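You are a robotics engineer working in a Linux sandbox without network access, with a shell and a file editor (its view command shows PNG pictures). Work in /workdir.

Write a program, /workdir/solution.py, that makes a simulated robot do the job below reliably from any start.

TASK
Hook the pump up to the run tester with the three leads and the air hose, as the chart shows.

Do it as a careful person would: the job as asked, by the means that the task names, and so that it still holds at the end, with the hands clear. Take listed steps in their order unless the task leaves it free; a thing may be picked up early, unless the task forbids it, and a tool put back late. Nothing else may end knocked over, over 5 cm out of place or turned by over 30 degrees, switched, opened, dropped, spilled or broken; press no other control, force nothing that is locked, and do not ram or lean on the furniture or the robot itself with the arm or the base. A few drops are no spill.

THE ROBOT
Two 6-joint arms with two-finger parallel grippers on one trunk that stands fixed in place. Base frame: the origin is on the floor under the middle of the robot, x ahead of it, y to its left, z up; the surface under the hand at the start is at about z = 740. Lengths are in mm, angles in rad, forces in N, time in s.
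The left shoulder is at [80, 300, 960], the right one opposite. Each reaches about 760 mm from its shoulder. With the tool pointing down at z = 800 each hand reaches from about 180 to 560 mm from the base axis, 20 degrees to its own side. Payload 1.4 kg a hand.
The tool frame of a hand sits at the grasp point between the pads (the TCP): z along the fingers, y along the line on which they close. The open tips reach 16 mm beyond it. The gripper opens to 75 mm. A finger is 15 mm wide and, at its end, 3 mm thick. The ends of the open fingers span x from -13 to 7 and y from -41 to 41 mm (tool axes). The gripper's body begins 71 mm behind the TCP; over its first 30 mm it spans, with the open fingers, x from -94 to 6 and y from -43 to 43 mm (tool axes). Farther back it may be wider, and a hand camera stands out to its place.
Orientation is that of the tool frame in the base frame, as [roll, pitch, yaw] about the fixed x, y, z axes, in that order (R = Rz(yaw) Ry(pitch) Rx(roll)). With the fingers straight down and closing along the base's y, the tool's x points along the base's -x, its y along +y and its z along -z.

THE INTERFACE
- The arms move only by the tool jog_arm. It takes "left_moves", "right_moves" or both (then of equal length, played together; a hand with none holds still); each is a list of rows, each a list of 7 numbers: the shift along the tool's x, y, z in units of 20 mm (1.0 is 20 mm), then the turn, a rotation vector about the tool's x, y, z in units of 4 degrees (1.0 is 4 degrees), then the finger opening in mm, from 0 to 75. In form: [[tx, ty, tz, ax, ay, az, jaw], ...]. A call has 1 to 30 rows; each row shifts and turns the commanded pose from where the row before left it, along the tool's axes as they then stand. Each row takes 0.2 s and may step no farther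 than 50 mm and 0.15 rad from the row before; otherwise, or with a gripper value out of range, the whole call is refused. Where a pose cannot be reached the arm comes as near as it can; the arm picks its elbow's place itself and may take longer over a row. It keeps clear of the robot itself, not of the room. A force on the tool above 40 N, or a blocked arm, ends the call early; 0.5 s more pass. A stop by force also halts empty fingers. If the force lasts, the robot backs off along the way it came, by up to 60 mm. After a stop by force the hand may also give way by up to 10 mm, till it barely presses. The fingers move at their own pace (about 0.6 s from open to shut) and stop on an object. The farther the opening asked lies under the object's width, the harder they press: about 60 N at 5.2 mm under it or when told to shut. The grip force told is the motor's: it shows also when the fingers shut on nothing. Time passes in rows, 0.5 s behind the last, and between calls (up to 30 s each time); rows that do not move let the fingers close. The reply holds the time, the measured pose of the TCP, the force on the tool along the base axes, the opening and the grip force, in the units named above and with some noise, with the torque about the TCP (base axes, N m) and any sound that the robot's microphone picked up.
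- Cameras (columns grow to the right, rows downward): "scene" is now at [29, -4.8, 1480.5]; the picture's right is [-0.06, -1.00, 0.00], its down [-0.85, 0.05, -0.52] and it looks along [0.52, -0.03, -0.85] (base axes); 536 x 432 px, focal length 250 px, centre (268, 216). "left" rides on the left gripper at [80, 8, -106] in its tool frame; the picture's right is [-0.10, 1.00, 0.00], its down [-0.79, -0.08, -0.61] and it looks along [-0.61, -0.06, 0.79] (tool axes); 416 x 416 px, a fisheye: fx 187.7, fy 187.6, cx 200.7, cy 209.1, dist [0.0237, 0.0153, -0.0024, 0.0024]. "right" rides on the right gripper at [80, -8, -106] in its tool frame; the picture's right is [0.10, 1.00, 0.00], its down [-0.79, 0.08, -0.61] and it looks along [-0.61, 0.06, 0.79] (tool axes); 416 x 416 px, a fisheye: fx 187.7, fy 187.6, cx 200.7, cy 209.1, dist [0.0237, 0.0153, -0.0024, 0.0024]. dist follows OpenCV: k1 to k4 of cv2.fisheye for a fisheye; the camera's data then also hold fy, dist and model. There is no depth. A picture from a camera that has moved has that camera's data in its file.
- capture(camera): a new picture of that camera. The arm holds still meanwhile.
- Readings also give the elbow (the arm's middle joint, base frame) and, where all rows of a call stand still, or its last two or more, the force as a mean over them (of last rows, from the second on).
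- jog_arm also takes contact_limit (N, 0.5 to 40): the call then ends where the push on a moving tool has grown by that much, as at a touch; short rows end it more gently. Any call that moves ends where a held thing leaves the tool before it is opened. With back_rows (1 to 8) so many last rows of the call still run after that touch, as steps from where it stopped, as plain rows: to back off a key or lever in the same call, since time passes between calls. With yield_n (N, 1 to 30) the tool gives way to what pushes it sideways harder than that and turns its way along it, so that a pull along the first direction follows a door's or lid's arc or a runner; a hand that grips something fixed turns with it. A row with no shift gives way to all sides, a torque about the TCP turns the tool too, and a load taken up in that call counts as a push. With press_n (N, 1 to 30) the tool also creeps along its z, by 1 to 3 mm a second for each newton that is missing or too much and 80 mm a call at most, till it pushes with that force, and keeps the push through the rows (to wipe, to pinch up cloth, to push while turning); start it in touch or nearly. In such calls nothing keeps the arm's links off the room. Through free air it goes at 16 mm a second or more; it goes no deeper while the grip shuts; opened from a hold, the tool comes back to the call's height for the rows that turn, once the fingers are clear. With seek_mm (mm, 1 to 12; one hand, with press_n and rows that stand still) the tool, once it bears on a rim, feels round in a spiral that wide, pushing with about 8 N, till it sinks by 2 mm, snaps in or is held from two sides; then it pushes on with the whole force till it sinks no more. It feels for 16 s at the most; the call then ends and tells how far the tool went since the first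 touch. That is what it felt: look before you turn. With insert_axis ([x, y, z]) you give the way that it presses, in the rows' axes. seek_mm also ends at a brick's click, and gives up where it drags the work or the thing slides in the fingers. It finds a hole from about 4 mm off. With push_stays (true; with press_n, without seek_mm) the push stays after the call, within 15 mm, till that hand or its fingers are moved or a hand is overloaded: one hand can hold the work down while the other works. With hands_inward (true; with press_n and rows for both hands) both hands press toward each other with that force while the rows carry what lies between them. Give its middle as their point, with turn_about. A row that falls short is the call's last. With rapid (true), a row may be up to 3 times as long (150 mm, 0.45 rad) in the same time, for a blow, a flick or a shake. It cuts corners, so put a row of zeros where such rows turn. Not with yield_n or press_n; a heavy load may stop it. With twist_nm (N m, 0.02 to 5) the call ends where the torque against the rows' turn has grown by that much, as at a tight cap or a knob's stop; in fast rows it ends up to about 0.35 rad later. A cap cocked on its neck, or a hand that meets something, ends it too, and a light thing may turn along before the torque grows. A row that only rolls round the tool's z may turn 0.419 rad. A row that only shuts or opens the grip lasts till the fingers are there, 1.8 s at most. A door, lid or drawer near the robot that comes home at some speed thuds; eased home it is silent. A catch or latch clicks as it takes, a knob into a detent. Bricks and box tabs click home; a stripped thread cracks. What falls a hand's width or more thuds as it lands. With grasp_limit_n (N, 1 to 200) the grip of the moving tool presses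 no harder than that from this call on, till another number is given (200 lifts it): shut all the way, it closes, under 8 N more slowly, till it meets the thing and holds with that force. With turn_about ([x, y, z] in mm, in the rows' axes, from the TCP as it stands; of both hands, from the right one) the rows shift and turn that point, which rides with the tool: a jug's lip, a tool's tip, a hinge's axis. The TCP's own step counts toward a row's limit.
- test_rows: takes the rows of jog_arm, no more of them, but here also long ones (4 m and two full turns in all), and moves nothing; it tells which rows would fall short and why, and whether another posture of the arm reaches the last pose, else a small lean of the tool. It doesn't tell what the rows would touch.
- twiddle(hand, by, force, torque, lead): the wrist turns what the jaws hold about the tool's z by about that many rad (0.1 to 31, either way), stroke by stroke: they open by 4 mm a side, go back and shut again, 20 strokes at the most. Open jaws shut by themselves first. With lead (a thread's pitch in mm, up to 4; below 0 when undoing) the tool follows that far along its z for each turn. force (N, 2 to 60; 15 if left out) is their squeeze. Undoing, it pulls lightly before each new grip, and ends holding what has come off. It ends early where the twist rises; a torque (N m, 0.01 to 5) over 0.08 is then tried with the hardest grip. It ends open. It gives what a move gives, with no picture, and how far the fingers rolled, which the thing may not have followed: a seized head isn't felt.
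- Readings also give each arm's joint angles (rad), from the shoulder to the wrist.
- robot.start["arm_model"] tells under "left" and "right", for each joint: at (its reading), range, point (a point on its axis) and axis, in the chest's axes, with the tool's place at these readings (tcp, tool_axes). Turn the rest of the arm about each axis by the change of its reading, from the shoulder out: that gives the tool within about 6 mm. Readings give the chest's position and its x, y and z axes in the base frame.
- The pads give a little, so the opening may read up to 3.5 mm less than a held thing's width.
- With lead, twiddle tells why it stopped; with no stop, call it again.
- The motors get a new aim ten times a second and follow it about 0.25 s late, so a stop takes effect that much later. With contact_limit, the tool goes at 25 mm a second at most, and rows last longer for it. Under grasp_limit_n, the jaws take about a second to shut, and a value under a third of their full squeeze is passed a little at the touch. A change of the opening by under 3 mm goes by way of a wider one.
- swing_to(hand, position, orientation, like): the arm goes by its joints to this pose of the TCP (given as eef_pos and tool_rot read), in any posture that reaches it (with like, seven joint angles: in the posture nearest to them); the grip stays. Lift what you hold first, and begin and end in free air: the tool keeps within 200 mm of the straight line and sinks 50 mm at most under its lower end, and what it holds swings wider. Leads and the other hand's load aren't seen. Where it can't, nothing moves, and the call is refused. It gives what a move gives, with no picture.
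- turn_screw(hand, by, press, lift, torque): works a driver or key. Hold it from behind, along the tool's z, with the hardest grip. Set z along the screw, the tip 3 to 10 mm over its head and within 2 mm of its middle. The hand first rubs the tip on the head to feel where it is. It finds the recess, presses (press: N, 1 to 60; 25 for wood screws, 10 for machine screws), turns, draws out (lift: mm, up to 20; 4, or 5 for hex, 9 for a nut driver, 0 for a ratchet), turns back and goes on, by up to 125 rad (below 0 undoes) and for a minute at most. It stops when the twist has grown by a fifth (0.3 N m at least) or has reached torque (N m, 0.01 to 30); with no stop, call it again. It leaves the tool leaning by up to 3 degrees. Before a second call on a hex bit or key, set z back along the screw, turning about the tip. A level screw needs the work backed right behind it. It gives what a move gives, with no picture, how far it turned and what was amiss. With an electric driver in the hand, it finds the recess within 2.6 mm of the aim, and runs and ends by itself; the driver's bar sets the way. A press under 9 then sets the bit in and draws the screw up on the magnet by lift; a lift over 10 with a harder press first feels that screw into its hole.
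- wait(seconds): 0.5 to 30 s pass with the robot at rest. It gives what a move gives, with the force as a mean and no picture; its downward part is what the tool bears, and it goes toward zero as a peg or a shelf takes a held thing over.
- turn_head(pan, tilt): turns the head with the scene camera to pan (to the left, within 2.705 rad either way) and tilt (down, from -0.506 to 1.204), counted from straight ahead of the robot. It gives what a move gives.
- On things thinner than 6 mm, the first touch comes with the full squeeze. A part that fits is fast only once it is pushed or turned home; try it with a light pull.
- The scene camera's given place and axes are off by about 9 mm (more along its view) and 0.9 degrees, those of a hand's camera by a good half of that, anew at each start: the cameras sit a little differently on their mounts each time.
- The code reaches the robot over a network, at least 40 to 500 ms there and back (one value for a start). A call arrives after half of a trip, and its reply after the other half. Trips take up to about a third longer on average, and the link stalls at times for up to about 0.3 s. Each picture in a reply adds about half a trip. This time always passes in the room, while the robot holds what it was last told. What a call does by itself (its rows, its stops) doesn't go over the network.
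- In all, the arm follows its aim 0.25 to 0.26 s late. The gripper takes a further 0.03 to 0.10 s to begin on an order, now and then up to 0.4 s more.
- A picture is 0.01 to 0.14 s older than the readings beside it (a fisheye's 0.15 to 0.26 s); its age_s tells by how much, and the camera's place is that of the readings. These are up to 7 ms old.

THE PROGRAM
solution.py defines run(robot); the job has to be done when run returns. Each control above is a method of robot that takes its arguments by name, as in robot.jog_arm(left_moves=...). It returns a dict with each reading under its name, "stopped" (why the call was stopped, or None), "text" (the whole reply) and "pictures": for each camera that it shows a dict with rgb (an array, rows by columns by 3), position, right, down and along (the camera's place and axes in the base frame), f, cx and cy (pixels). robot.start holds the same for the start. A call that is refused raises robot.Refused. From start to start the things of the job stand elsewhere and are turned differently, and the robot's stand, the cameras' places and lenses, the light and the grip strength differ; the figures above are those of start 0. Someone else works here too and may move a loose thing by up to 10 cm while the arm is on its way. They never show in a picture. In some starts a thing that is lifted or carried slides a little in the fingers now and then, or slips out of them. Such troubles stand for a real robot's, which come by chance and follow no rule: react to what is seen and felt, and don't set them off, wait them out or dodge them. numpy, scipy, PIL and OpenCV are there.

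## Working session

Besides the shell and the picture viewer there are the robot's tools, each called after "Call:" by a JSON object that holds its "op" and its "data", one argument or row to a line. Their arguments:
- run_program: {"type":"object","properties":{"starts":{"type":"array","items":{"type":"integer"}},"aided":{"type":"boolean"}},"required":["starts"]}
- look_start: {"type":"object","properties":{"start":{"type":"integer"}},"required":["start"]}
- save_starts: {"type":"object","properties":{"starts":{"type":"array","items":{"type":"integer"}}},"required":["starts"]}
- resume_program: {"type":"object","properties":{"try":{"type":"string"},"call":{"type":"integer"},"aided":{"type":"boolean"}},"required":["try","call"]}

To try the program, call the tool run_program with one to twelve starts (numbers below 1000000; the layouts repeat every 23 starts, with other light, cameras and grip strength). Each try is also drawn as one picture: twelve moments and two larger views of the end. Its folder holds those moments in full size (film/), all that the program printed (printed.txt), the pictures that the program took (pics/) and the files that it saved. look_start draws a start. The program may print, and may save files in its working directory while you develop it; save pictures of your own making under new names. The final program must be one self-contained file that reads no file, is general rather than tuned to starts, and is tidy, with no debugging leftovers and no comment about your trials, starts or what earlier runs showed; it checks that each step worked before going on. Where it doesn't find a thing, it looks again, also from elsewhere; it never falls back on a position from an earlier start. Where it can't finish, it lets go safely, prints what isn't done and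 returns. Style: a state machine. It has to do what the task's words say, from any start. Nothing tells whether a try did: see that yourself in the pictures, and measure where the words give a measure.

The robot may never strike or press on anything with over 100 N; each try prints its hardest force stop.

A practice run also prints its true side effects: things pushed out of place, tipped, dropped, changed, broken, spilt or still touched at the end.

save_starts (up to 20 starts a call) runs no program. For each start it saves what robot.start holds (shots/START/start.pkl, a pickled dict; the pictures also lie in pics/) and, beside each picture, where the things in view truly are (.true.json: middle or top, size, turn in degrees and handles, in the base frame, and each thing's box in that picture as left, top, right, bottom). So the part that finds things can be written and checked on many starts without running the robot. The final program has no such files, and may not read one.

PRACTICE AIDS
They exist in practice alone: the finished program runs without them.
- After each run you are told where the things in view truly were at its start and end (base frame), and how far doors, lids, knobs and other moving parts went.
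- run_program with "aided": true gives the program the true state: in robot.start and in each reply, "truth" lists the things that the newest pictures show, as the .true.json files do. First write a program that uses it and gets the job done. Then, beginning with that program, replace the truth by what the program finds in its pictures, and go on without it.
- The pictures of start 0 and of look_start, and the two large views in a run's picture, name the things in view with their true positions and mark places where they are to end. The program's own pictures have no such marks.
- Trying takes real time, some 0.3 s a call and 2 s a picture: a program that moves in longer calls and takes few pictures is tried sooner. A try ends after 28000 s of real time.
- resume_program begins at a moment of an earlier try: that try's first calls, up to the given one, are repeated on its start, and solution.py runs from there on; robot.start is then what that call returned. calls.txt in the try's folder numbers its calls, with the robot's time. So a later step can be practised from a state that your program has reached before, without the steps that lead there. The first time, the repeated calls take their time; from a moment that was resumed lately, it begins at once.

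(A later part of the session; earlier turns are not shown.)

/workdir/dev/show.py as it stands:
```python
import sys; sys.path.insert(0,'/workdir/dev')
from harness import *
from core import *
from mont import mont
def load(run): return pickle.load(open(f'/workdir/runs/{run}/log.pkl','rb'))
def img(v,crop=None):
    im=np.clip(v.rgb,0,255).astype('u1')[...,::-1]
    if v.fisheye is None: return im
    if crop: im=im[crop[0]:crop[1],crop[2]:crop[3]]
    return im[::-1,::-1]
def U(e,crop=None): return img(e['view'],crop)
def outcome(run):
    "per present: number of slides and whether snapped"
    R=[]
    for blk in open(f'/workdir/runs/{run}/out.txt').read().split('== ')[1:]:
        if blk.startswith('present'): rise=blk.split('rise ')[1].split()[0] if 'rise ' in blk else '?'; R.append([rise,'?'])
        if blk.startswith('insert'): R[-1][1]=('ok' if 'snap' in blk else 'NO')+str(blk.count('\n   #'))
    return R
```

```bash
cd /workdir && awk '/== measure #114/,/== set_aside/' runs/019_start6/out.txt | grep -v "match\|held" | cut -c1-140 | head -42; awk '/== measure #373/,/== set_aside/' runs/019_start5/out.txt | grep -v "match\|held"| cut -c1-140 | head -24;  python3 dev/vw.py 019_start6 116 146 188 019_start5 312 375 360
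```

```text
== measure #114 t=280 real=522 purple lead
  socket [475.2 -63.8 803.5 | 0.3 0.0 0.0] d [-3.6  1.3  4.9] true d [ 3.  -3.4  0.2] z 795.0 yaw -91.0 tilt 91
== enter #116 t=282 real=530 purple lead
   settled [-22.6 -0.2 0.9 | -0.1 0.0 0.1]
   settled [-17.3 -0.6 3.7 | -0.1 -0.2 -0.3]
   #121 bear [-3.   0.   0.7] 0 -> [-11.4 -2.2 -1.8 | -1.0 1.1 0.5] [-2.8, 1.2, 0.1] 10.8 []
   #122 bear [-9.4 -2.2 -1.8] 5 -> [-10.2 -1.6 -0.9 | -0.6 0.8 0.4] [-5.2, 1.6, -0.6] 10.8 []
   #123 bear [-8.2 -1.6 -0.9] 9 -> [-8.9 -0.2 -0.7 | -0.3 0.5 0.4] [-9.5, 2.1, 1.2] 10.8 []
== push #123 t=292 real=554 purple lead
   #124 bear [-6.9 -0.2 -0.7] 12 -> [-8.0 0.6 -1.4 | -0.3 0.5 0.6] [-14.0, 1.4, 2.0] 10.8 []
   #125 bear [-6.  -0.2 -0.7] 15 -> [-7.7 1.4 -2.3 | -0.3 0.4 0.6] [-14.6, -0.8, 4.8] 10.8 []
   #126 bear [-5.7 -0.2 -0.7] 18 -> [-7.1 2.3 -4.8 | -0.1 0.4 0.7] [-17.6, 1.8, 8.4] 10.8 []
   #127 bear [-5.1 -0.2 -0.7] 22 -> [-6.7 3.2 -5.7 | -0.1 0.7 0.9] [-21.7, 0.0, 11.1] 10.8 []
   #128 bear [-11.7  -0.1  -0.3] 0 -> [-12.3 -1.1 -4.5 | -0.5 0.8 0.5] [0.4, -1.8, -0.4] 10.8 []
== withdraw #128 t=300 real=568 purple lead
== measure #129 t=302 real=572 purple lead
  socket [472.9 -65.8 804.5 | 0.3 0.0 0.0] d [-5.9 -0.7  5.9] true d [ 5.  -1.7 -0.5] z 802.0 yaw -91.0 tilt 91
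== enter #131 t=303 real=579 purple lead
   settled [-19.7 -1.9 9.5 | 0.1 -0.3 -0.3]
   settled [-18.7 -0.2 4.8 | 0.2 -0.6 -0.6]
   #136 bear [-3  0  4] 0 -> [-9.6 0.2 -0.8 | -0.6 0.8 0.4] [-2.5, 0.9, 0.2] 10.8 []
   #137 bear [-7.6  0.2 -0.8] 5 -> [-8.1 1.1 -1.6 | -0.4 0.5 0.3] [-5.6, 0.5, 1.7] 10.8 []
   #138 bear [-6.1  1.1 -1.6] 9 -> [-6.5 2.1 -1.1 | -0.2 0.1 0.3] [-9.6, 0.0, 1.9] 10.8 []
== push #138 t=315 real=604 purple lead
   #139 bear [-4.5  2.1 -1.1] 12 -> [-5.8 3.1 -1.6 | -0.2 0.1 0.4] [-13.5, 0.9, 2.0] 10.8 []
   #140 bear [-3.8  2.1 -1.1] 15 -> [-5.4 4.1 -2.7 | -0.1 0.2 0.5] [-16.2, 1.3, 5.8] 10.8 []
   #141 bear [-3.4  2.1 -1.1] 18 -> [-4.8 4.6 -6.3 | -0.1 0.5 0.8] [-18.9, -0.4, 7.7] 10.8 []
   #142 bear [-2.8  2.1 -1.1] 22 -> [-4.2 5.8 -7.1 | 0.0 0.7 0.8] [-20.8, -4.0, 10.9] 10.8 []
   #143 bear [-9.2  1.  -0.6] 0 -> [-10.5 3.1 -10.4 | -0.4 0.8 0.5] [0.6, -0.6, -0.8] 10.8 []
== withdraw #143 t=322 real=621 purple lead
== measure #144 t=324 real=625 purple lead
  socket [473.0 -65.8 804.7 | 0.3 0.0 0.0] d [-5.8 -0.7  6.1] true d [ 4.9 -2.  -0.7] z 803.0 yaw -91.0 tilt 91
== enter #146 t=325 real=633 purple lead
   settled [-22.6 1.5 3.9 | 0.2 -0.0 0.1]
   settled [-17.3 2.8 3.4 | 0.3 -0.3 -0.2]
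   #151 bear [-3.   2.5  2. ] 0 -> [-9.1 0.7 -2.0 | -1.0 0.7 0.1] [-2.6, 0.8, 0.9] 10.8 []
   #152 bear [-7.1  0.7 -2. ] 5 -> [-8.1 1.6 -1.6 | -0.6 0.6 0.1] [-6.5, 2.0, 0.7] 10.8 []
   #153 bear [-6.1  1.6 -1.6] 9 -> [-6.4 2.8 -0.9 | -0.2 0.3 0.0] [-10.5, 0.2, 0.9] 10.8 []
== push #153 t=337 real=660 purple lead
   #154 bear [-4.4  2.8 -0.9] 12 -> [-5.8 3.6 -1.1 | -0.2 0.2 0.2] [-10.3, -0.7, 1.8] 10.8 []
   #155 bear [-3.8  2.8 -0.9] 15 -> [-5.5 4.4 -2.6 | -0.1 0.4 0.3] [-15.5, 1.3, 3.9] 10.8 []
   #156 bear [-3.5  2.8 -0.9] 18 -> [-4.9 5.0 -6.3 | -0.1 0.5 0.4] [-17.9, -0.1, 6.7] 10.8 []
== measure #373 t=836 real=1760 red lead
  socket [534.5 -42.7 804.5 | 1.1 0.0 0.0] d [-1.7  0.2  6.9] true d [ -3.  -10.4  -0.7] z 794.0 yaw 89.0 tilt 91
== enter #375 t=837 real=1771 red lead
   settled [-21.4 -0.3 -1.0 | 0.4 -0.2 0.3]
   settled [-17.4 -0.1 3.4 | 0.3 -0.1 0.4]
   #380 bear [-3.   0.   0.7] 0 -> [-13.6 -2.7 0.5 | -1.1 1.6 0.6] [-4.0, 1.6, 0.1] 10.8 []
   #381 bear [-11.6  -2.7   0.5] 5 -> [-12.7 -2.3 0.7 | -0.5 0.6 0.3] [-3.9, 0.4, -0.6] 10.8 []
   #382 bear [-10.7  -2.3   0.7] 9 -> [-11.6 -1.0 1.1 | -0.2 0.3 0.2] [-9.4, 0.0, 0.3] 10.8 []
== withdraw #382 t=848 real=1801 red lead
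== measure #383 t=850 real=1808 red lead
  socket [533.2 -44.6 804.8 | 1.1 0.0 0.0] d [-3.1 -1.7  7.2] true d [-1.2 -8.2 -1. ] z 805.0 yaw 89.0 tilt 91
== enter #385 t=851 real=1816 red lead
   settled [-22.8 0.4 4.1 | 0.2 -0.4 -0.1]
   settled [-18.3 -2.0 7.3 | 0.3 -1.0 -0.7]
   #389 bear [-3  0  4] 0 -> [-12.4 0.9 -1.8 | -0.8 1.8 1.3] [-3.4, 0.4, 0.9] 10.8 []
   #390 bear [-10.4   0.9  -1.8] 5 -> [-11.2 2.0 -2.8 | -0.6 0.8 0.3] [-5.8, 0.0, 0.9] 10.8 []
   #391 bear [-9.2  2.  -2.8] 9 -> [-10.1 3.3 -3.1 | -0.3 0.6 0.3] [-12.5, 4.6, 1.9] 10.8 []
== withdraw #391 t=860 real=1840 red lead
== measure #392 t=862 real=1848 red lead
  socket [533.7 -44.4 804.9 | 1.1 0.0 0.0] d [-2.6 -1.5  7.2] true d [-2.1 -8.8 -1.7] z 802.0 yaw 89.0 tilt 91
== enter #394 t=863 real=1855 red lead
   settled [-21.3 2.3 3.8 | 0.3 -0.2 0.2]
   settled [-18.3 2.6 1.2 | 0.4 -0.1 0.3]
   #399 bear [-3.   2.5  2. ] 0 -> [-12.8 1.4 -1.5 | -1.2 1.4 0.7] [-4.0, 2.0, 0.7] 10.8 []
```

View /workdir/v/a.png

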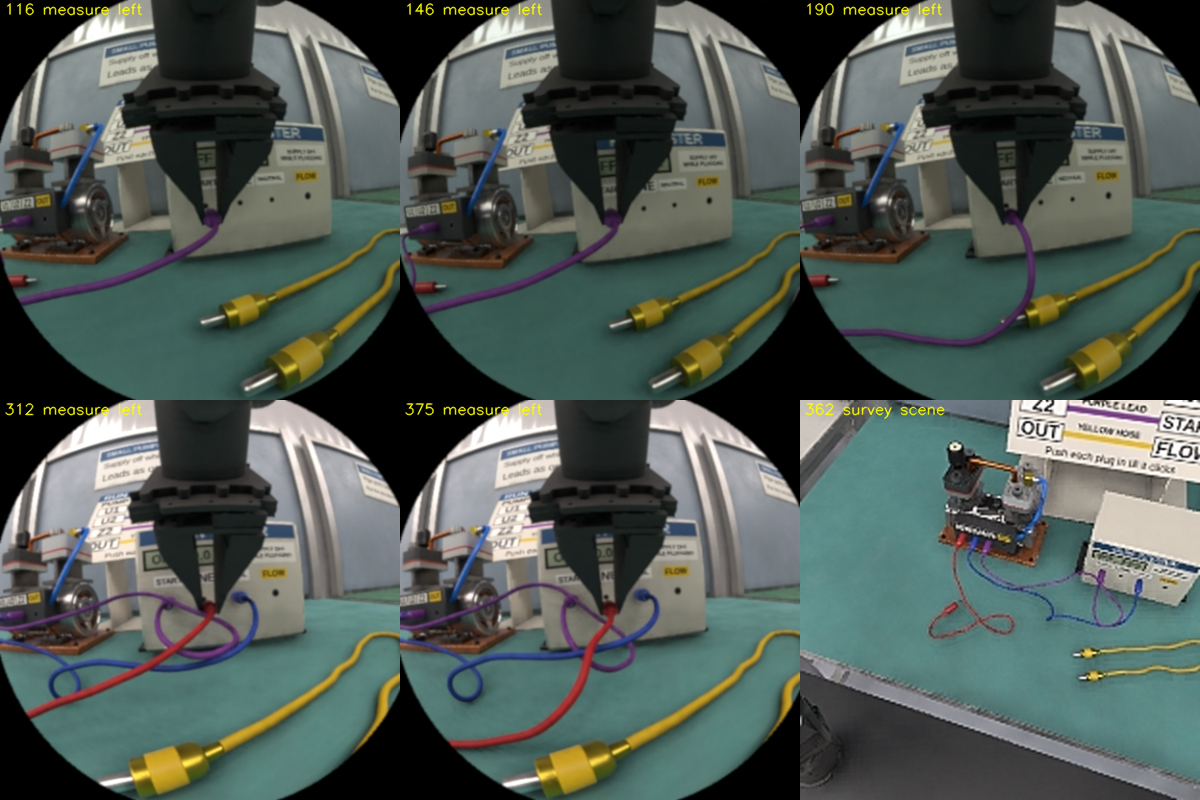

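```bash
cd /workdir; wc -l src/*.py; cat src/a_head.py src/b_geom.py src/e_arm.py
```

```text
   16 src/a_head.py
  171 src/b_geom.py
   83 src/c_panel.py
  202 src/d_plugs.py
  258 src/e_arm.py
  155 src/f_plan.py
  439 src/g_job.py
   72 src/y_faces.py
    4 src/z_run.py
 1400 total
"""Hook a pump up to a run tester with three leads and an air hose.

Poses are 4 x 4 matrices in the base frame (mm).  A plug's frame lies at its
shoulder, a socket's at its mouth; both have x along the way in and z up.
"""
import base64
import re
from dataclasses import dataclass, field
from itertools import product

import cv2
import numpy as np
from scipy.optimize import least_squares
from scipy.spatial.transform import Rotation

TABLE = 740.0


# ---------------------------------------------------------------- geometry

def shift(x=0.0, y=0.0, z=0.0):
    pose = np.eye(4)
    pose[:3, 3] = x, y, z
    return pose


def turn(x=0.0, y=0.0, z=0.0):
    """The pose that turns by this rotation vector, in degrees."""
    pose = np.eye(4)
    pose[:3, :3] = Rotation.from_rotvec([x, y, z], degrees=True).as_matrix()
    return pose


def rotvec(pose):
    return Rotation.from_matrix(pose[..., :3, :3]).as_rotvec(degrees=True)


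def inv(pose):
    return np.linalg.inv(pose)


def carry(pose, points):
    return np.asarray(points, float) @ np.swapaxes(pose[..., :3, :3], -1, -2) + (
        pose[..., None, :3, 3] if pose.ndim > 2 else pose[:3, 3])


def from_axes(axes, place):
    left, _, right = np.linalg.svd(np.array(axes, float).T)
    pose = shift(*place)
    pose[:3, :3] = left @ right
    return pose


def heading(pose):
    return np.degrees(np.arctan2(pose[1, 0], pose[0, 0]))


def distance(a, b):
    return np.linalg.norm(a[:3, 3] - b[:3, 3])


def hand(lean=0.0, roll=0.0):
    """Tool axes for fingers that lean toward x, rolled about x, camera behind."""
    return turn(x=roll) @ turn(y=-lean) @ np.diag([-1.0, 1.0, -1.0, 1.0])


def line(a, b, step, least=0):
    """Poses on the straight way from a (left out) to b, at most step apart."""
    spin = rotvec(inv(a) @ b)
    count = int(max(distance(a, b) / step, np.linalg.norm(spin) / 6, least)) + 1
    return np.array([shift(*(b - a)[:3, 3] * part) @ a @ turn(*spin * part)
                     for part in np.arange(1, count + 1) / count])


def apart(poses, pose):
    """The distance of each pose from another one, seen from above."""
    return np.linalg.norm(poses[..., :2, 3] - pose[:2, 3], axis=-1)


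def shaded(eyes, points, solids):
    """Whether a solid stands in each line of sight.  Solids are (frame, boxes)."""
    hit = False
    for frame, boxes in solids:
        start = carry(inv(frame), eyes)[..., None]
        ray = carry(inv(frame), points)[..., None] - start + 1e-9
        for box in np.reshape(boxes, (-1, 3, 2)):
            ends = (box - start) / ray
            hit = hit | (np.maximum(ends.min(-1).max(-1), 0) < np.minimum(ends.max(-1).min(-1), 1))
    return hit


class Chain:
    """Kinematics of one arm, for many postures at once."""
    JOINTS = [0, 1, 3, 4, 5, 6]

    def __init__(self, model, chest):
        self.zero, self.limits, point, axis = (
            np.array(model[key], float)[self.JOINTS] for key in ('at', 'range', 'point', 'axis'))
        self.point = point + chest
        self.axis = axis / np.linalg.norm(axis, axis=1, keepdims=True)
        self.skew = np.cross(np.eye(3), self.axis[:, None])
        self.tool = from_axes(model['tool_axes'], np.add(model['tcp'], chest))

    def links(self, angles):
        """Tool poses, and a point on each joint's axis and that axis."""
        change = (np.atleast_2d(angles) - self.zero)[..., None, None]
        steps = np.tile(np.eye(4), (len(change), 6, 1, 1))
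        steps[..., :3, :3] += np.sin(change) * self.skew + (1 - np.cos(change)) * (self.skew @ self.skew)
        steps[..., :3, 3] = self.point - (steps[..., :3, :3] @ self.point[..., None])[..., 0]
        for joint in range(1, 6):
            steps[:, joint] = steps[:, joint - 1] @ steps[:, joint]
        points = (steps[..., :3, :3] @ self.point[..., None])[..., 0] + steps[..., :3, 3]
        axes = (steps[..., :3, :3] @ self.axis[..., None])[..., 0]
        return steps[:, 5] @ self.tool, points, axes

    def forward(self, angles):
        poses = self.links(angles)[0]
        return poses if np.ndim(angles) > 1 else poses[0]

    def solve(self, poses, seed=None):
        """Joint angles for each pose, and whether they reach it."""
        wrist = carry(poses, [[0, 0, -166]])[:, 0] - self.point[0]
        angles = np.tile([0.0, 0.6, 1.4, 0.5, 1.57, 0.0], (len(poses), 1))
        angles[:, 0] = np.arctan2(wrist[:, 1], wrist[:, 0]) * self.axis[0, 2]
        if seed is not None:
            angles[:] = seed
        miss = np.full(len(poses), np.inf)
        busy = np.arange(len(poses))
        for _ in range(30):
            tool, points, axes = self.links(angles[busy])
            goal = poses[busy]
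            error = np.hstack([goal[:, :3, 3] - tool[:, :3, 3],
                               150 * np.radians(rotvec(goal[:, :3, :3] @ tool[:, :3, :3].transpose(0, 2, 1)))])
            miss[busy] = np.linalg.norm(error, axis=1)
            slope = np.concatenate([np.cross(axes, tool[:, None, :3, 3] - points), 150 * axes], 2)
            step = np.linalg.solve(slope @ slope.transpose(0, 2, 1) + 10 * np.eye(6), slope @ error[..., None])[..., 0]
            step /= np.maximum(1, np.abs(step).max(1, keepdims=True) / 0.5)
            angles[busy] = np.clip(angles[busy] + step, self.limits[:, 0] - 0.15, self.limits[:, 1] + 0.15)
            busy = busy[miss[busy] > 0.02]
            if not len(busy):
                break
        return angles, miss < 0.5

    def room(self, angles):
        """How far the joint nearest to its stop is from it."""
        return np.minimum(angles - self.limits[:, 0], self.limits[:, 1] - angles).min(-1)


# ------------------------------------------------------------------ cameras

class View:
    """A picture with its lens and the camera's pose."""

    def __init__(self, picture):
        self.rgb = picture['rgb'].astype(np.float32)
        self.pose = from_axes([picture[key] for key in ('right', 'down', 'along')], picture['position'])
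        self.focal = np.array([picture['f'], picture.get('fy', picture['f'])])
        self.centre = np.array([picture['cx'], picture['cy']])
        self.fisheye = picture.get('dist')
        self.free = np.ones(self.rgb.shape[:2], np.float32)

    def image_of(self, local):
        """Pixels of points given in the camera's axes."""
        if self.fisheye is None:
            return self.centre + self.focal * local[..., :2] / np.maximum(local[..., 2:], 1)
        radius = np.linalg.norm(local[..., :2], axis=-1, keepdims=True) + 1e-9
        angle = np.arctan2(radius, local[..., 2:])
        bent = angle * np.polyval([*self.fisheye[::-1], 1], angle ** 2)
        return self.centre + self.focal * local[..., :2] * bent / radius

    def pixels(self, points):
        return self.image_of(carry(inv(self.pose), points))

    def sample(self, image, points, blend=cv2.INTER_LINEAR):
        """What an image of this view shows at a 2D array of points."""
        return cv2.remap(image, self.pixels(points).astype(np.float32), None, blend)

    def pixel_size(self, point):
        return np.linalg.norm(point - self.pose[:3, 3]) / self.focal[0]


def blur(image, sigma):
    return cv2.GaussianBlur(image, (0, 0), sigma) if sigma > 0.2 else image


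def gray(rgb):
    return rgb @ np.array([0.3, 0.59, 0.11], np.float32)


# --------------------------------------------------------------------- arms

class Setback(Exception):
    """A step did not work; the job may go on another way."""


FINGER = np.array([[7, 0, 16], [7, 3, 16], [-8, 0, 16], [-8, 3, 16], [6, 8, -5], [5, 25, -55], [5, 26, -70],
                   [5, 0, -70], [-70, 0, -48], [-88, 0, -66], [-88, 20, -66]], float)
BODY = corners((-94, 6, -46, 46, -105, -67))
EYE = np.array([80.0, 0, -106])
CAMERA = corners((66, 92, -24, 24, -122, -104))
WRIST = corners((-50, 45, -42, 42, -205, -115))
HULL = np.vstack([filled(part) for part in (BODY, CAMERA, WRIST)])
FINGER_HULL = np.vstack([FINGER[:4], filled(FINGER)])
STIFFNESS = 1000 * np.array([80, 80, 80, 10, 10, 10])  # N mm per rad, joint by joint


def fingers(opening):
    return [(FINGER + [0, opening / 2, 0]) * [1, side, 1] for side in (1, -1)]


def lowest(poses, opening):
    """The height of the hand's lowest point over the table."""
    return carry(poses, np.vstack([*fingers(opening), HULL]))[..., 2].min(-1) - TABLE


class Arm:
    """One arm with its camera.  All its poses are true ones, by its calibration."""

    def __init__(self, robot, name):
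        self.robot, self.name = robot, name
        self.side = 1 if name == 'left' else -1
        self.chain = Chain(robot.start['arm_model'][name], np.array(robot.start['chest position']))
        self.sightings, self.tips, self.touches = [], [], []
        self.balance = np.ones(3, np.float32)
        self.load = np.zeros(6)
        self.sounds = []
        self.note(robot.start)
        self.mount = inv(self.chain.forward(self.angles)) @ View(robot.start['pictures'][name]).pose
        self.adjust(np.zeros(13))
        self.jaw = min(75.0, self.opening)
        self.parking = shift(200, 540 * self.side, 1000) @ turn(z=55 * self.side) @ hand(20)

    def adjust(self, fit):
        """Take on a calibration: joint offsets, the camera's seat, and the error of its ranges in per cent."""
        self.fit, self.bias, self.stretch = fit, np.radians(fit[:6]), fit[12] / 100
        self.camera = self.mount @ shift(*fit[6:9]) @ turn(*fit[9:12])

    def note(self, reply):
        reading = shift(*reply[self.name + '_eef_pos'])
        reading[:3, :3] = Rotation.from_euler('xyz', reply[self.name + '_tool_rot']).as_matrix()
        self.angles = self.chain.solve(reading[None], np.array(reply[self.name + '_joint angles'])[Chain.JOINTS])[0][0]
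        self.opening = reply[self.name + '_opening']
        for heard in re.findall('heard:.*', reply.get('text', '')):
            self.sounds += re.findall('snap|click|pop', heard)

    @property
    def pose(self):
        return self.chain.forward(self.angles + self.bias)

    @property
    def latched(self):
        return bool(self.sounds) and self.sounds[-1] != 'pop'

    def solve(self, poses):
        """Joint readings for true poses, and their room to the stops (below 0: out of reach)."""
        angles, reached = self.chain.solve(np.asarray(poses))
        angles -= self.bias
        return angles, np.where(reached, self.chain.room(angles), -1)

    def jog(self, rows, **options):
        reply = self.robot.jog_arm(**{self.name + '_moves': rows}, **options)
        self.note(reply)
        return reply['stopped']

    def still(self, count):
        return [[0.0] * 6 + [self.jaw]] * count

    def follow(self, postures, **options):
        """Go through these postures; tells why the arm stopped early, if it did."""
        poses = self.chain.forward(np.vstack([self.angles + self.load, postures]))
        steps = inv(poses[:-1]) @ poses[1:]
        rows = np.column_stack([steps[:, :3, 3] / 20, rotvec(steps) / 4, np.full(len(steps), self.jaw)]).tolist()
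        rows += self.still(0 if options else 1)
        self.load = np.zeros(6)
        for first in range(0, len(rows), 30):
            stopped = self.jog(rows[first:first + 30], **options)
            if stopped:
                return stopped
        return None

    def straight(self, goal, step, load=0.0):
        """Aims on the straight way to a pose, the last one beyond it by a load."""
        postures, room = self.solve(line(self.pose, goal, step, np.abs(load - self.load).max() / 0.025))
        if room.min() < -0.02:
            raise Setback('the arm does not reach')
        return postures + np.linspace(self.load, load + np.zeros(6), len(postures) + 1)[1:]

    def move(self, goal, step=15):
        stopped = self.follow(self.straight(goal, step))
        if stopped:
            raise Setback(stopped)

    def press(self, goal, force, point):
        """Aim at a pose and, by the give of the joints, beyond it, so as to bear on a point with a force."""
        _, pivots, axes = self.chain.links(self.angles + self.bias)
        aims = self.straight(goal, 4, np.cross(axes[0], point - pivots[0]) @ force / STIFFNESS)
        stopped = self.follow(aims)
        if not stopped:
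            self.load = aims[-1] - self.angles
        return stopped

    def rise(self, height):
        """Lift the hand straight up, or up and back as far as the arm reaches."""
        goals = np.array([shift(-back, 0, height * part) @ self.pose for part in (1, 0.5) for back in (0, 25)])
        self.move(goals[(self.solve(goals)[1] > 0).argmax()])

    def settle(self, goal, tolerance, tries):
        """Work off what friction has left of the way to a place; a small turn is let be."""
        for _ in range(tries):
            if distance(self.pose, goal) < tolerance:
                break
            turned = np.abs(rotvec(inv(self.pose) @ goal)).max() > 1
            self.move(goal if turned else shift(*(goal - self.pose)[:3, 3]) @ self.pose)

    def touch_down(self, goal):
        """Sink toward a pose that should put the fingertips on the table; tells how far above it they touch."""
        for _ in range(2):
            self.follow(self.straight(shift(z=-16) @ goal, 4), contact_limit=7)
            if self.pose[2, 3] < goal[2, 3] + 4:
                break
        return self.pose[2, 3] - goal[2, 3]

    def grip(self, opening):
        aim, self.jaw = self.angles + self.load, float(opening)
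        self.jog(self.still(2))
        self.load = aim - self.angles

    def clearance(self, angles, opening, solids):
        """For each posture the least distance of hand, wrist and forearm from the solids."""
        if not len(angles):
            return np.zeros(0)
        poses, joints, axes = self.chain.links(angles + self.bias)
        blade = FINGER_HULL + [0, opening / 2, 0]
        points = carry(poses, np.vstack([HULL, blade, blade * [1, -1, 1]]))
        balls = np.concatenate([np.linspace(joints[:, 2], joints[:, 3], 6, axis=1),
                                np.linspace(joints[:, 3], joints[:, 4] + 28 * axes[:, 4], 3, axis=1)], 1)
        radii = np.r_[np.zeros(points.shape[1]), np.full(balls.shape[1], 45)]
        points = np.concatenate([points, balls], 1)
        least = np.full(len(poses), np.inf)
        for frame, boxes in solids:
            local = carry(inv(frame), points).astype(np.float32)
            for box in np.reshape(boxes, (-1, 3, 2)).astype(np.float32):
                gaps = np.maximum(box[:, 0] - local, local - box[:, 1])
                outside = np.linalg.norm(np.maximum(gaps, 0), axis=2) + np.minimum(gaps.max(2), 0)
                least = np.minimum(least, (outside - radii).min(1))
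        return least

    def sweep(self, postures, step):
        """Postures on the way through the given ones, near enough for a row each."""
        way = []
        for start, end in zip(postures, postures[1:]):
            poses = self.chain.forward(np.linspace(start, end, 11))
            moves = inv(poses[:-1]) @ poses[1:]
            longest = max(np.linalg.norm(moves[:, :3, 3], axis=1).max() / step,
                          np.linalg.norm(rotvec(moves), axis=1).max() / 6)
            way.extend(np.linspace(start, end, int(10 * longest) + 2)[1:])
        return np.array(way)

    def travel(self, goal, solids, margin=20, step=36, height=100):
        """Go to a pose through free air, over the cables, by the first of several ways that is clear."""
        ends = np.array([self.pose, goal])
        ends[:, 2, 3] += np.maximum(0, height - lowest(ends, self.jaw))
        home = shift(300, 250 * self.side, 960) @ hand(15)
        raised = [shift(-back, 0, up) @ ends for back, up in ((0, 0), (45, 0), (0, 60), (60, 60), (110, 130), (0, 190))]
        for way in (*raised, *([first, home, last] for first, last in raised), []):
            postures, room = self.solve([*way, goal])
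            if room[-1] < 0:
                break
            angles = self.sweep([self.angles, *postures[room >= 0]], step)
            check = np.vstack([self.angles, angles])
            gaps = self.clearance(check, self.jaw, solids)
            heights = lowest(self.chain.forward(check + self.bias), self.jaw)
            if (gaps.min() >= min(margin, gaps[0] - 1, gaps[-1] - 1)
                    and heights.min() >= min(40, heights[0] - 8, heights[-1] - 8)):
                stopped = self.follow(angles)
                if stopped or distance(self.pose, goal) > 25:
                    raise Setback(stopped or 'the arm fell short')
                return
        raise Setback('no free way')

    def look(self):
        view = View(self.robot.capture(camera=self.name)['pictures'][self.name])
        self.angles = self.chain.solve((view.pose @ inv(self.mount))[None], self.angles)[0][0]
        view.pose = self.pose @ self.camera
        for part in (*fingers(self.opening), BODY, WRIST):
            blot(view.free, view.image_of(carry(inv(self.camera), filled(part))))
        view.free[np.hypot(*(np.indices(view.free.shape).T - view.centre[::-1]).T) > 208] = 0
        view.free = cv2.erode(view.free, np.ones((7, 7)))
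        return view

    def sight_tips(self):
        """Note where the fingertips show against the mat."""
        view = self.look()
        colour = blur(view.rgb - view.rgb.mean(2, keepdims=True), 0.6)
        along, across = np.meshgrid(np.arange(-26, 26, 0.25), np.arange(-22, 22, 0.25), indexing='ij')
        for side in (1, -1):
            tip = np.array([6.5, side * (self.opening / 2 + 1.5), 16])
            end, shaft = view.image_of(carry(inv(self.camera), [tip, tip + [0, 2 * side, -12]]))
            ahead = (end - shaft) / np.linalg.norm(end - shaft)
            aside = np.array([-ahead[1], ahead[0]])
            pixels = end + along[..., None] * ahead + across[..., None] * aside
            patch = np.linalg.norm(cv2.remap(colour, pixels.astype(np.float32), None, cv2.INTER_CUBIC), axis=2)
            level = (np.median(patch[along > 0]) + np.percentile(patch[along < -18], 10)) / 2
            labels = cv2.connectedComponents((patch < level).astype(np.uint8))[1]
            if labels[0].any():
                finger = labels == np.bincount(labels[0][labels[0] > 0]).argmax()
                reach = along[finger].max()
                middle = across[finger & (along > reach - 4)].mean()
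                self.tips.append((view, tip, end + reach * ahead + middle * aside))

    def tip_errors(self):
        if not self.tips:
            return np.zeros((0, 2))
        views, tips, pixels = zip(*self.tips)
        return views[0].image_of(carry(inv(self.camera), tips)) - pixels

    def misfit(self):
        """How far the calibration is from all that was seen and felt, in units of the expected error."""
        parts = [self.fit / [0.7, 0.7, 0.7, 2.5, 2.5, 3, 4, 4, 6, 0.35, 0.35, 0.35, 1.5], self.tip_errors() / 0.5]
        if self.sightings:
            panels, angles, seen = map(np.array, zip(*self.sightings))
            middles = np.array([[panel.middle] for panel in panels])
            seen[:, :3, 3] += self.stretch * carry(seen, middles)[:, 0]
            offsets = inv([panel.pose for panel in panels]) @ self.chain.forward(angles + self.bias) @ self.camera @ seen
            parts += [(carry(offsets, middles) - middles) / 0.8, rotvec(offsets) / 0.7]
        if self.touches:
            parts.append(lowest(self.chain.forward(self.touches + self.bias), 22) / 0.8)
        return np.concatenate([part.ravel() for part in parts])


def refit(arms, panels):
    """Fit the calibration of the arms and the places of the panels together."""
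    before = [panel.pose for panel in panels]

    def errors(values):
        moves = values[26:].reshape(2, 4)
        for arm, fit in zip(arms, values[:26].reshape(2, 13)):
            arm.adjust(fit.copy())
        for panel, pose, move in zip(panels, before, moves):
            panel.pose = pose @ shift(*move[:3]) @ turn(z=move[3])
        standing = [((panel.pose[2, 3] - TABLE - panel.height) / 2, heading(panel.pose) / 0.5) for panel in panels]
        return np.concatenate([moves[:, :2].ravel() / 100, *standing, *(arm.misfit() for arm in arms)])

    start = np.concatenate([*(arm.fit for arm in arms), np.zeros(8)])
    errors(least_squares(errors, start, loss='soft_l1', f_scale=1.5, ftol=1e-4).x)
```

```bash
cd /workdir; cat src/f_plan.py
```

```text
# ----------------------------------------------------------------- planning

LEAN = 49  # the hand's body then clears the panel, and its camera the table
TETHER = 350
RUN_UP = shift(-110, 0, 28)
ROBOT = np.eye(4), [(-150, 145, -430, 430, 795, 872), (-20, 130, 235, 365, 870, 1010), (-20, 130, -365, -235, 870, 1010)]
PLACES = np.array([shift(x, y, TABLE) for x in range(282, 480, 28) for y in range(-420, 480, 35)])
HEADINGS = np.array([turn(z=angle) for angle in range(-90, 91, 30)])
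SPOTS = (PLACES[:, None] @ HEADINGS[1:-1]).reshape(-1, 4, 4)


@dataclass
class Plan:
    """A grasp and what follows it: 'plug' it into the panel, 'move' it to the target, or 'pull' its cable there."""
    kind: str
    cost: float
    arm: Arm
    handle: np.ndarray
    width: float
    grasp: np.ndarray
    opening: float
    panel: Panel = None
    target: np.ndarray = None


def cheapest(plans):
    return min((plan for plan in plans if np.isfinite(plan.cost)), key=lambda plan: plan.cost, default=None)


def grasp_for(width, opening, lean, roll=0, flip=0):
    """The tool in a lying plug's frame: fingertips on the table, beside the middle of its body."""
    axes = turn(z=flip) @ hand(lean, roll)
    up = (turn(z=flip) @ turn(x=roll))[:3, 2]
    low = carry(axes, np.vstack(fingers(opening)))[:, 2].min()
    return shift(*([-12 - 16 * axes[0, 2], 0, 0] - up * (width / 2 + low) / up[2])) @ axes


def strain(arm, poses, opening, solids, margin=5, heights=(0, 45)):
    """The cost of going down to each pose: high near joint stops and solids, infinite beyond."""
    cost = np.zeros(len(poses))
    for height in heights:
        able = np.flatnonzero(np.isfinite(cost))
        if len(able):
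            angles, room = arm.solve(shift(z=height) @ poses[able])
            gaps = np.full(len(able), -1.0)
            gaps[room > 0.05] = arm.clearance(angles[room > 0.05], opening, solids)
            cost[able] += np.where(gaps < margin, np.inf,
                                   60 * np.maximum(0, 0.25 - room) + 2.5 * np.maximum(0, 14 - gaps))
    return cost


class Planner:
    """Chooses how to take up a plug, and where to lay one that cannot go to its socket as it lies."""

    def __init__(self, arms, leads, solids):
        grasp = grasp_for(13, 24, LEAN)
        self.arms, self.failures = arms, []
        self.reach, self.ease = {}, {}
        for arm in arms:
            for lead in leads:
                for panel in lead.labels:
                    pose = lead.socket(panel) @ grasp
                    able = (arm.solve([shift(20, 0, 20) @ pose])[1][0] > 0.3
                            and np.isfinite(strain(arm, pose[None], 20, solids)[0]))
                    self.reach[arm, lead, panel] = 0.03 * abs(pose[1, 3] - 300 * arm.side) if able else np.inf
            poses = shift(z=6.5) @ PLACES[:, None] @ HEADINGS @ grasp
            costs = strain(arm, poses.reshape(-1, 4, 4), 24, solids, 25).reshape(len(PLACES), -1)
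            swung = np.minimum(costs, 35)
            self.ease[arm] = (costs[:, 1:-1] + swung[:, :-2] + swung[:, 2:]).ravel()
        self.scene = self.solids = None

    def penalty(self, kind, handle):
        return 45 * sum(kind == failed and distance(handle, place) < 40 for failed, place in self.failures)

    def tension(self, lead, targets, overhang=0):
        """How far each target is beyond the easy reach of a lead that is plugged in at its other end."""
        return sum(np.maximum(0, apart(targets, lead.socket(panel)) + overhang - TETHER) for panel in lead.plugged)

    def spots(self, lead, plug):
        """For each spot, how poor a place it is to lay this plug."""
        outline = carry(SPOTS, [[x, 0, 0] for x in (8, -12, -30)])
        others, anything = (self.scene.at(self.scene.space(but), outline).min(1) for but in (lead, None))
        ease = np.min([self.ease[arm] + self.reach[arm, lead, panel] for arm in self.arms for panel in lead.wanting], 0)
        return (2 * np.maximum(0, 36 - others) + 0.5 * np.maximum(0, 36 - anything) + np.where(others < 8, np.inf, 0)
                + 0.04 * apart(SPOTS, plug) + 1.5 * self.tension(lead, SPOTS)
                + np.where(np.isfinite(ease), ease, 150 + 0.2 * np.abs(SPOTS[:, 1, 3])))

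    def choose(self, lead, plug, arms, ground):
        """The cheapest plan for a plug with any of these arms, or None."""
        plans = []
        for least, options in ((-10, self.plugging), (25, self.moving), (85, self.pulling)):
            if all(plan.cost > least for plan in plans):
                plans += options(lead, plug, arms, ground, least)
        return cheapest(plans)

    def plugging(self, lead, plug, arms, ground, base):
        width = 2 * lead.radius
        for arm, play in product(arms, (7, 11)):
            panel = min(lead.wanting, key=lambda panel: self.reach[arm, lead, panel])
            grasp = grasp_for(width, width + play, LEAN)
            cost = (base + self.reach[arm, lead, panel] + strain(arm, (plug @ grasp)[None], width + play, self.solids)[0]
                    + (11 - play) + 140 * ground.crowding(plug, width, width + play) + self.penalty('plug', plug))
            yield Plan('plug', cost, arm, plug, width, grasp, width + play, panel)

    def moving(self, lead, plug, arms, ground, base):
        width = 2 * lead.radius
        targets = shift(z=lead.radius) @ SPOTS
        costs = (base + self.spots(lead, plug) + 100 * (apart(SPOTS, plug) < 20) + self.penalty('move', plug)
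                 + 110 * ground.crowding(plug, width, width + 8) + 0.05 * np.abs(rotvec(inv(plug) @ targets)[:, 2]))
        for arm in arms:
            for cost, grasp in self.grasps(arm, plug, width, width + 8, (0, 18, -18))[:5]:
                total, target = self.landing(arm, grasp, targets, costs, RUN_UP)
                yield Plan('move', cost + total, arm, plug, width, grasp, width + 8, target=target)

    def pulling(self, lead, plug, arms, ground, base):
        """Plans that pinch the cable behind a plug and draw the plug out by it."""
        width, opening, handles = lead.thickness, lead.thickness + 14, []
        for handle in ground.strands(lead):
            behind, aside = np.abs((inv(plug) @ handle @ shift(-12))[:2, 3])
            if np.hypot(behind, aside) > 52 and all(apart(handle, lead.socket(panel)) > 150 for panel in lead.plugged):
                cost = base + 0.08 * behind + 0.3 * aside + 110 * ground.crowding(handle, width, opening)
                handles.append((cost + self.penalty('pull', handle), handle))
        space = self.scene.space(lead)
        for cost, handle in sorted(handles, key=lambda pair: pair[0])[:12]:
            length, gaps = apart(handle, plug), apart(PLACES, plug) + 1
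            trailing = PLACES[:, :3, 3] + (plug - PLACES)[:, :3, 3] * (length / gaps)[:, None]
            room = self.scene.at(space, np.stack([trailing, PLACES[:, :3, 3]], 1))
            targets = np.tile(handle, (len(PLACES), 1, 1))
            targets[:, :2, 3] = PLACES[:, :2, 3]
            costs = (cost + 0.5 * np.abs(gaps - length - 110) + np.maximum(0, [55, 20] - room).sum(1)
                     + 0.5 * np.maximum(0, np.abs(trailing[:, 0] - 375) - 60) + 1.5 * self.tension(lead, targets, length))
            for arm in arms:
                for taking, grasp in self.grasps(arm, handle, width, opening, (0,))[:1]:
                    total, target = self.landing(arm, grasp, targets, costs)
                    yield Plan('pull', taking + total, arm, handle, width, grasp, opening, target=target)

    def grasps(self, arm, handle, width, opening, rolls):
        """The ways for an arm to take a handle, as (cost, grasp), the best first."""
        ways = list(product((0, 25, -20, LEAN), rolls, (0, 180)))
        grasps = np.array([grasp_for(width, opening, *way) for way in ways])
        costs = strain(arm, handle @ grasps, opening, self.solids) + [2 * abs(roll) + abs(lean) / 20 for lean, roll, _ in ways]
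        return [(costs[way], grasps[way]) for way in np.argsort(costs) if np.isfinite(costs[way])]

    def landing(self, arm, grasp, targets, costs, approach=None):
        """The best of the targets for what an arm holds, as (cost, target)."""
        near = np.linalg.norm(targets[:, :2, 3] - arm.chain.point[0, :2], axis=1) < 620
        best = np.argsort(np.where(near, costs, np.inf))[:20 if approach is None else 90]
        costs, targets = costs[best], targets[best]
        costs += strain(arm, targets @ grasp, 22, self.solids, 15)
        if approach is not None:
            costs += strain(arm, targets @ approach @ grasp, 22, self.solids, 20, (0,))
            costs += 0.5 * np.maximum(0, 270 - (targets @ approach)[:, 0, 3])
        return costs.min(), targets[costs.argmin()]
```

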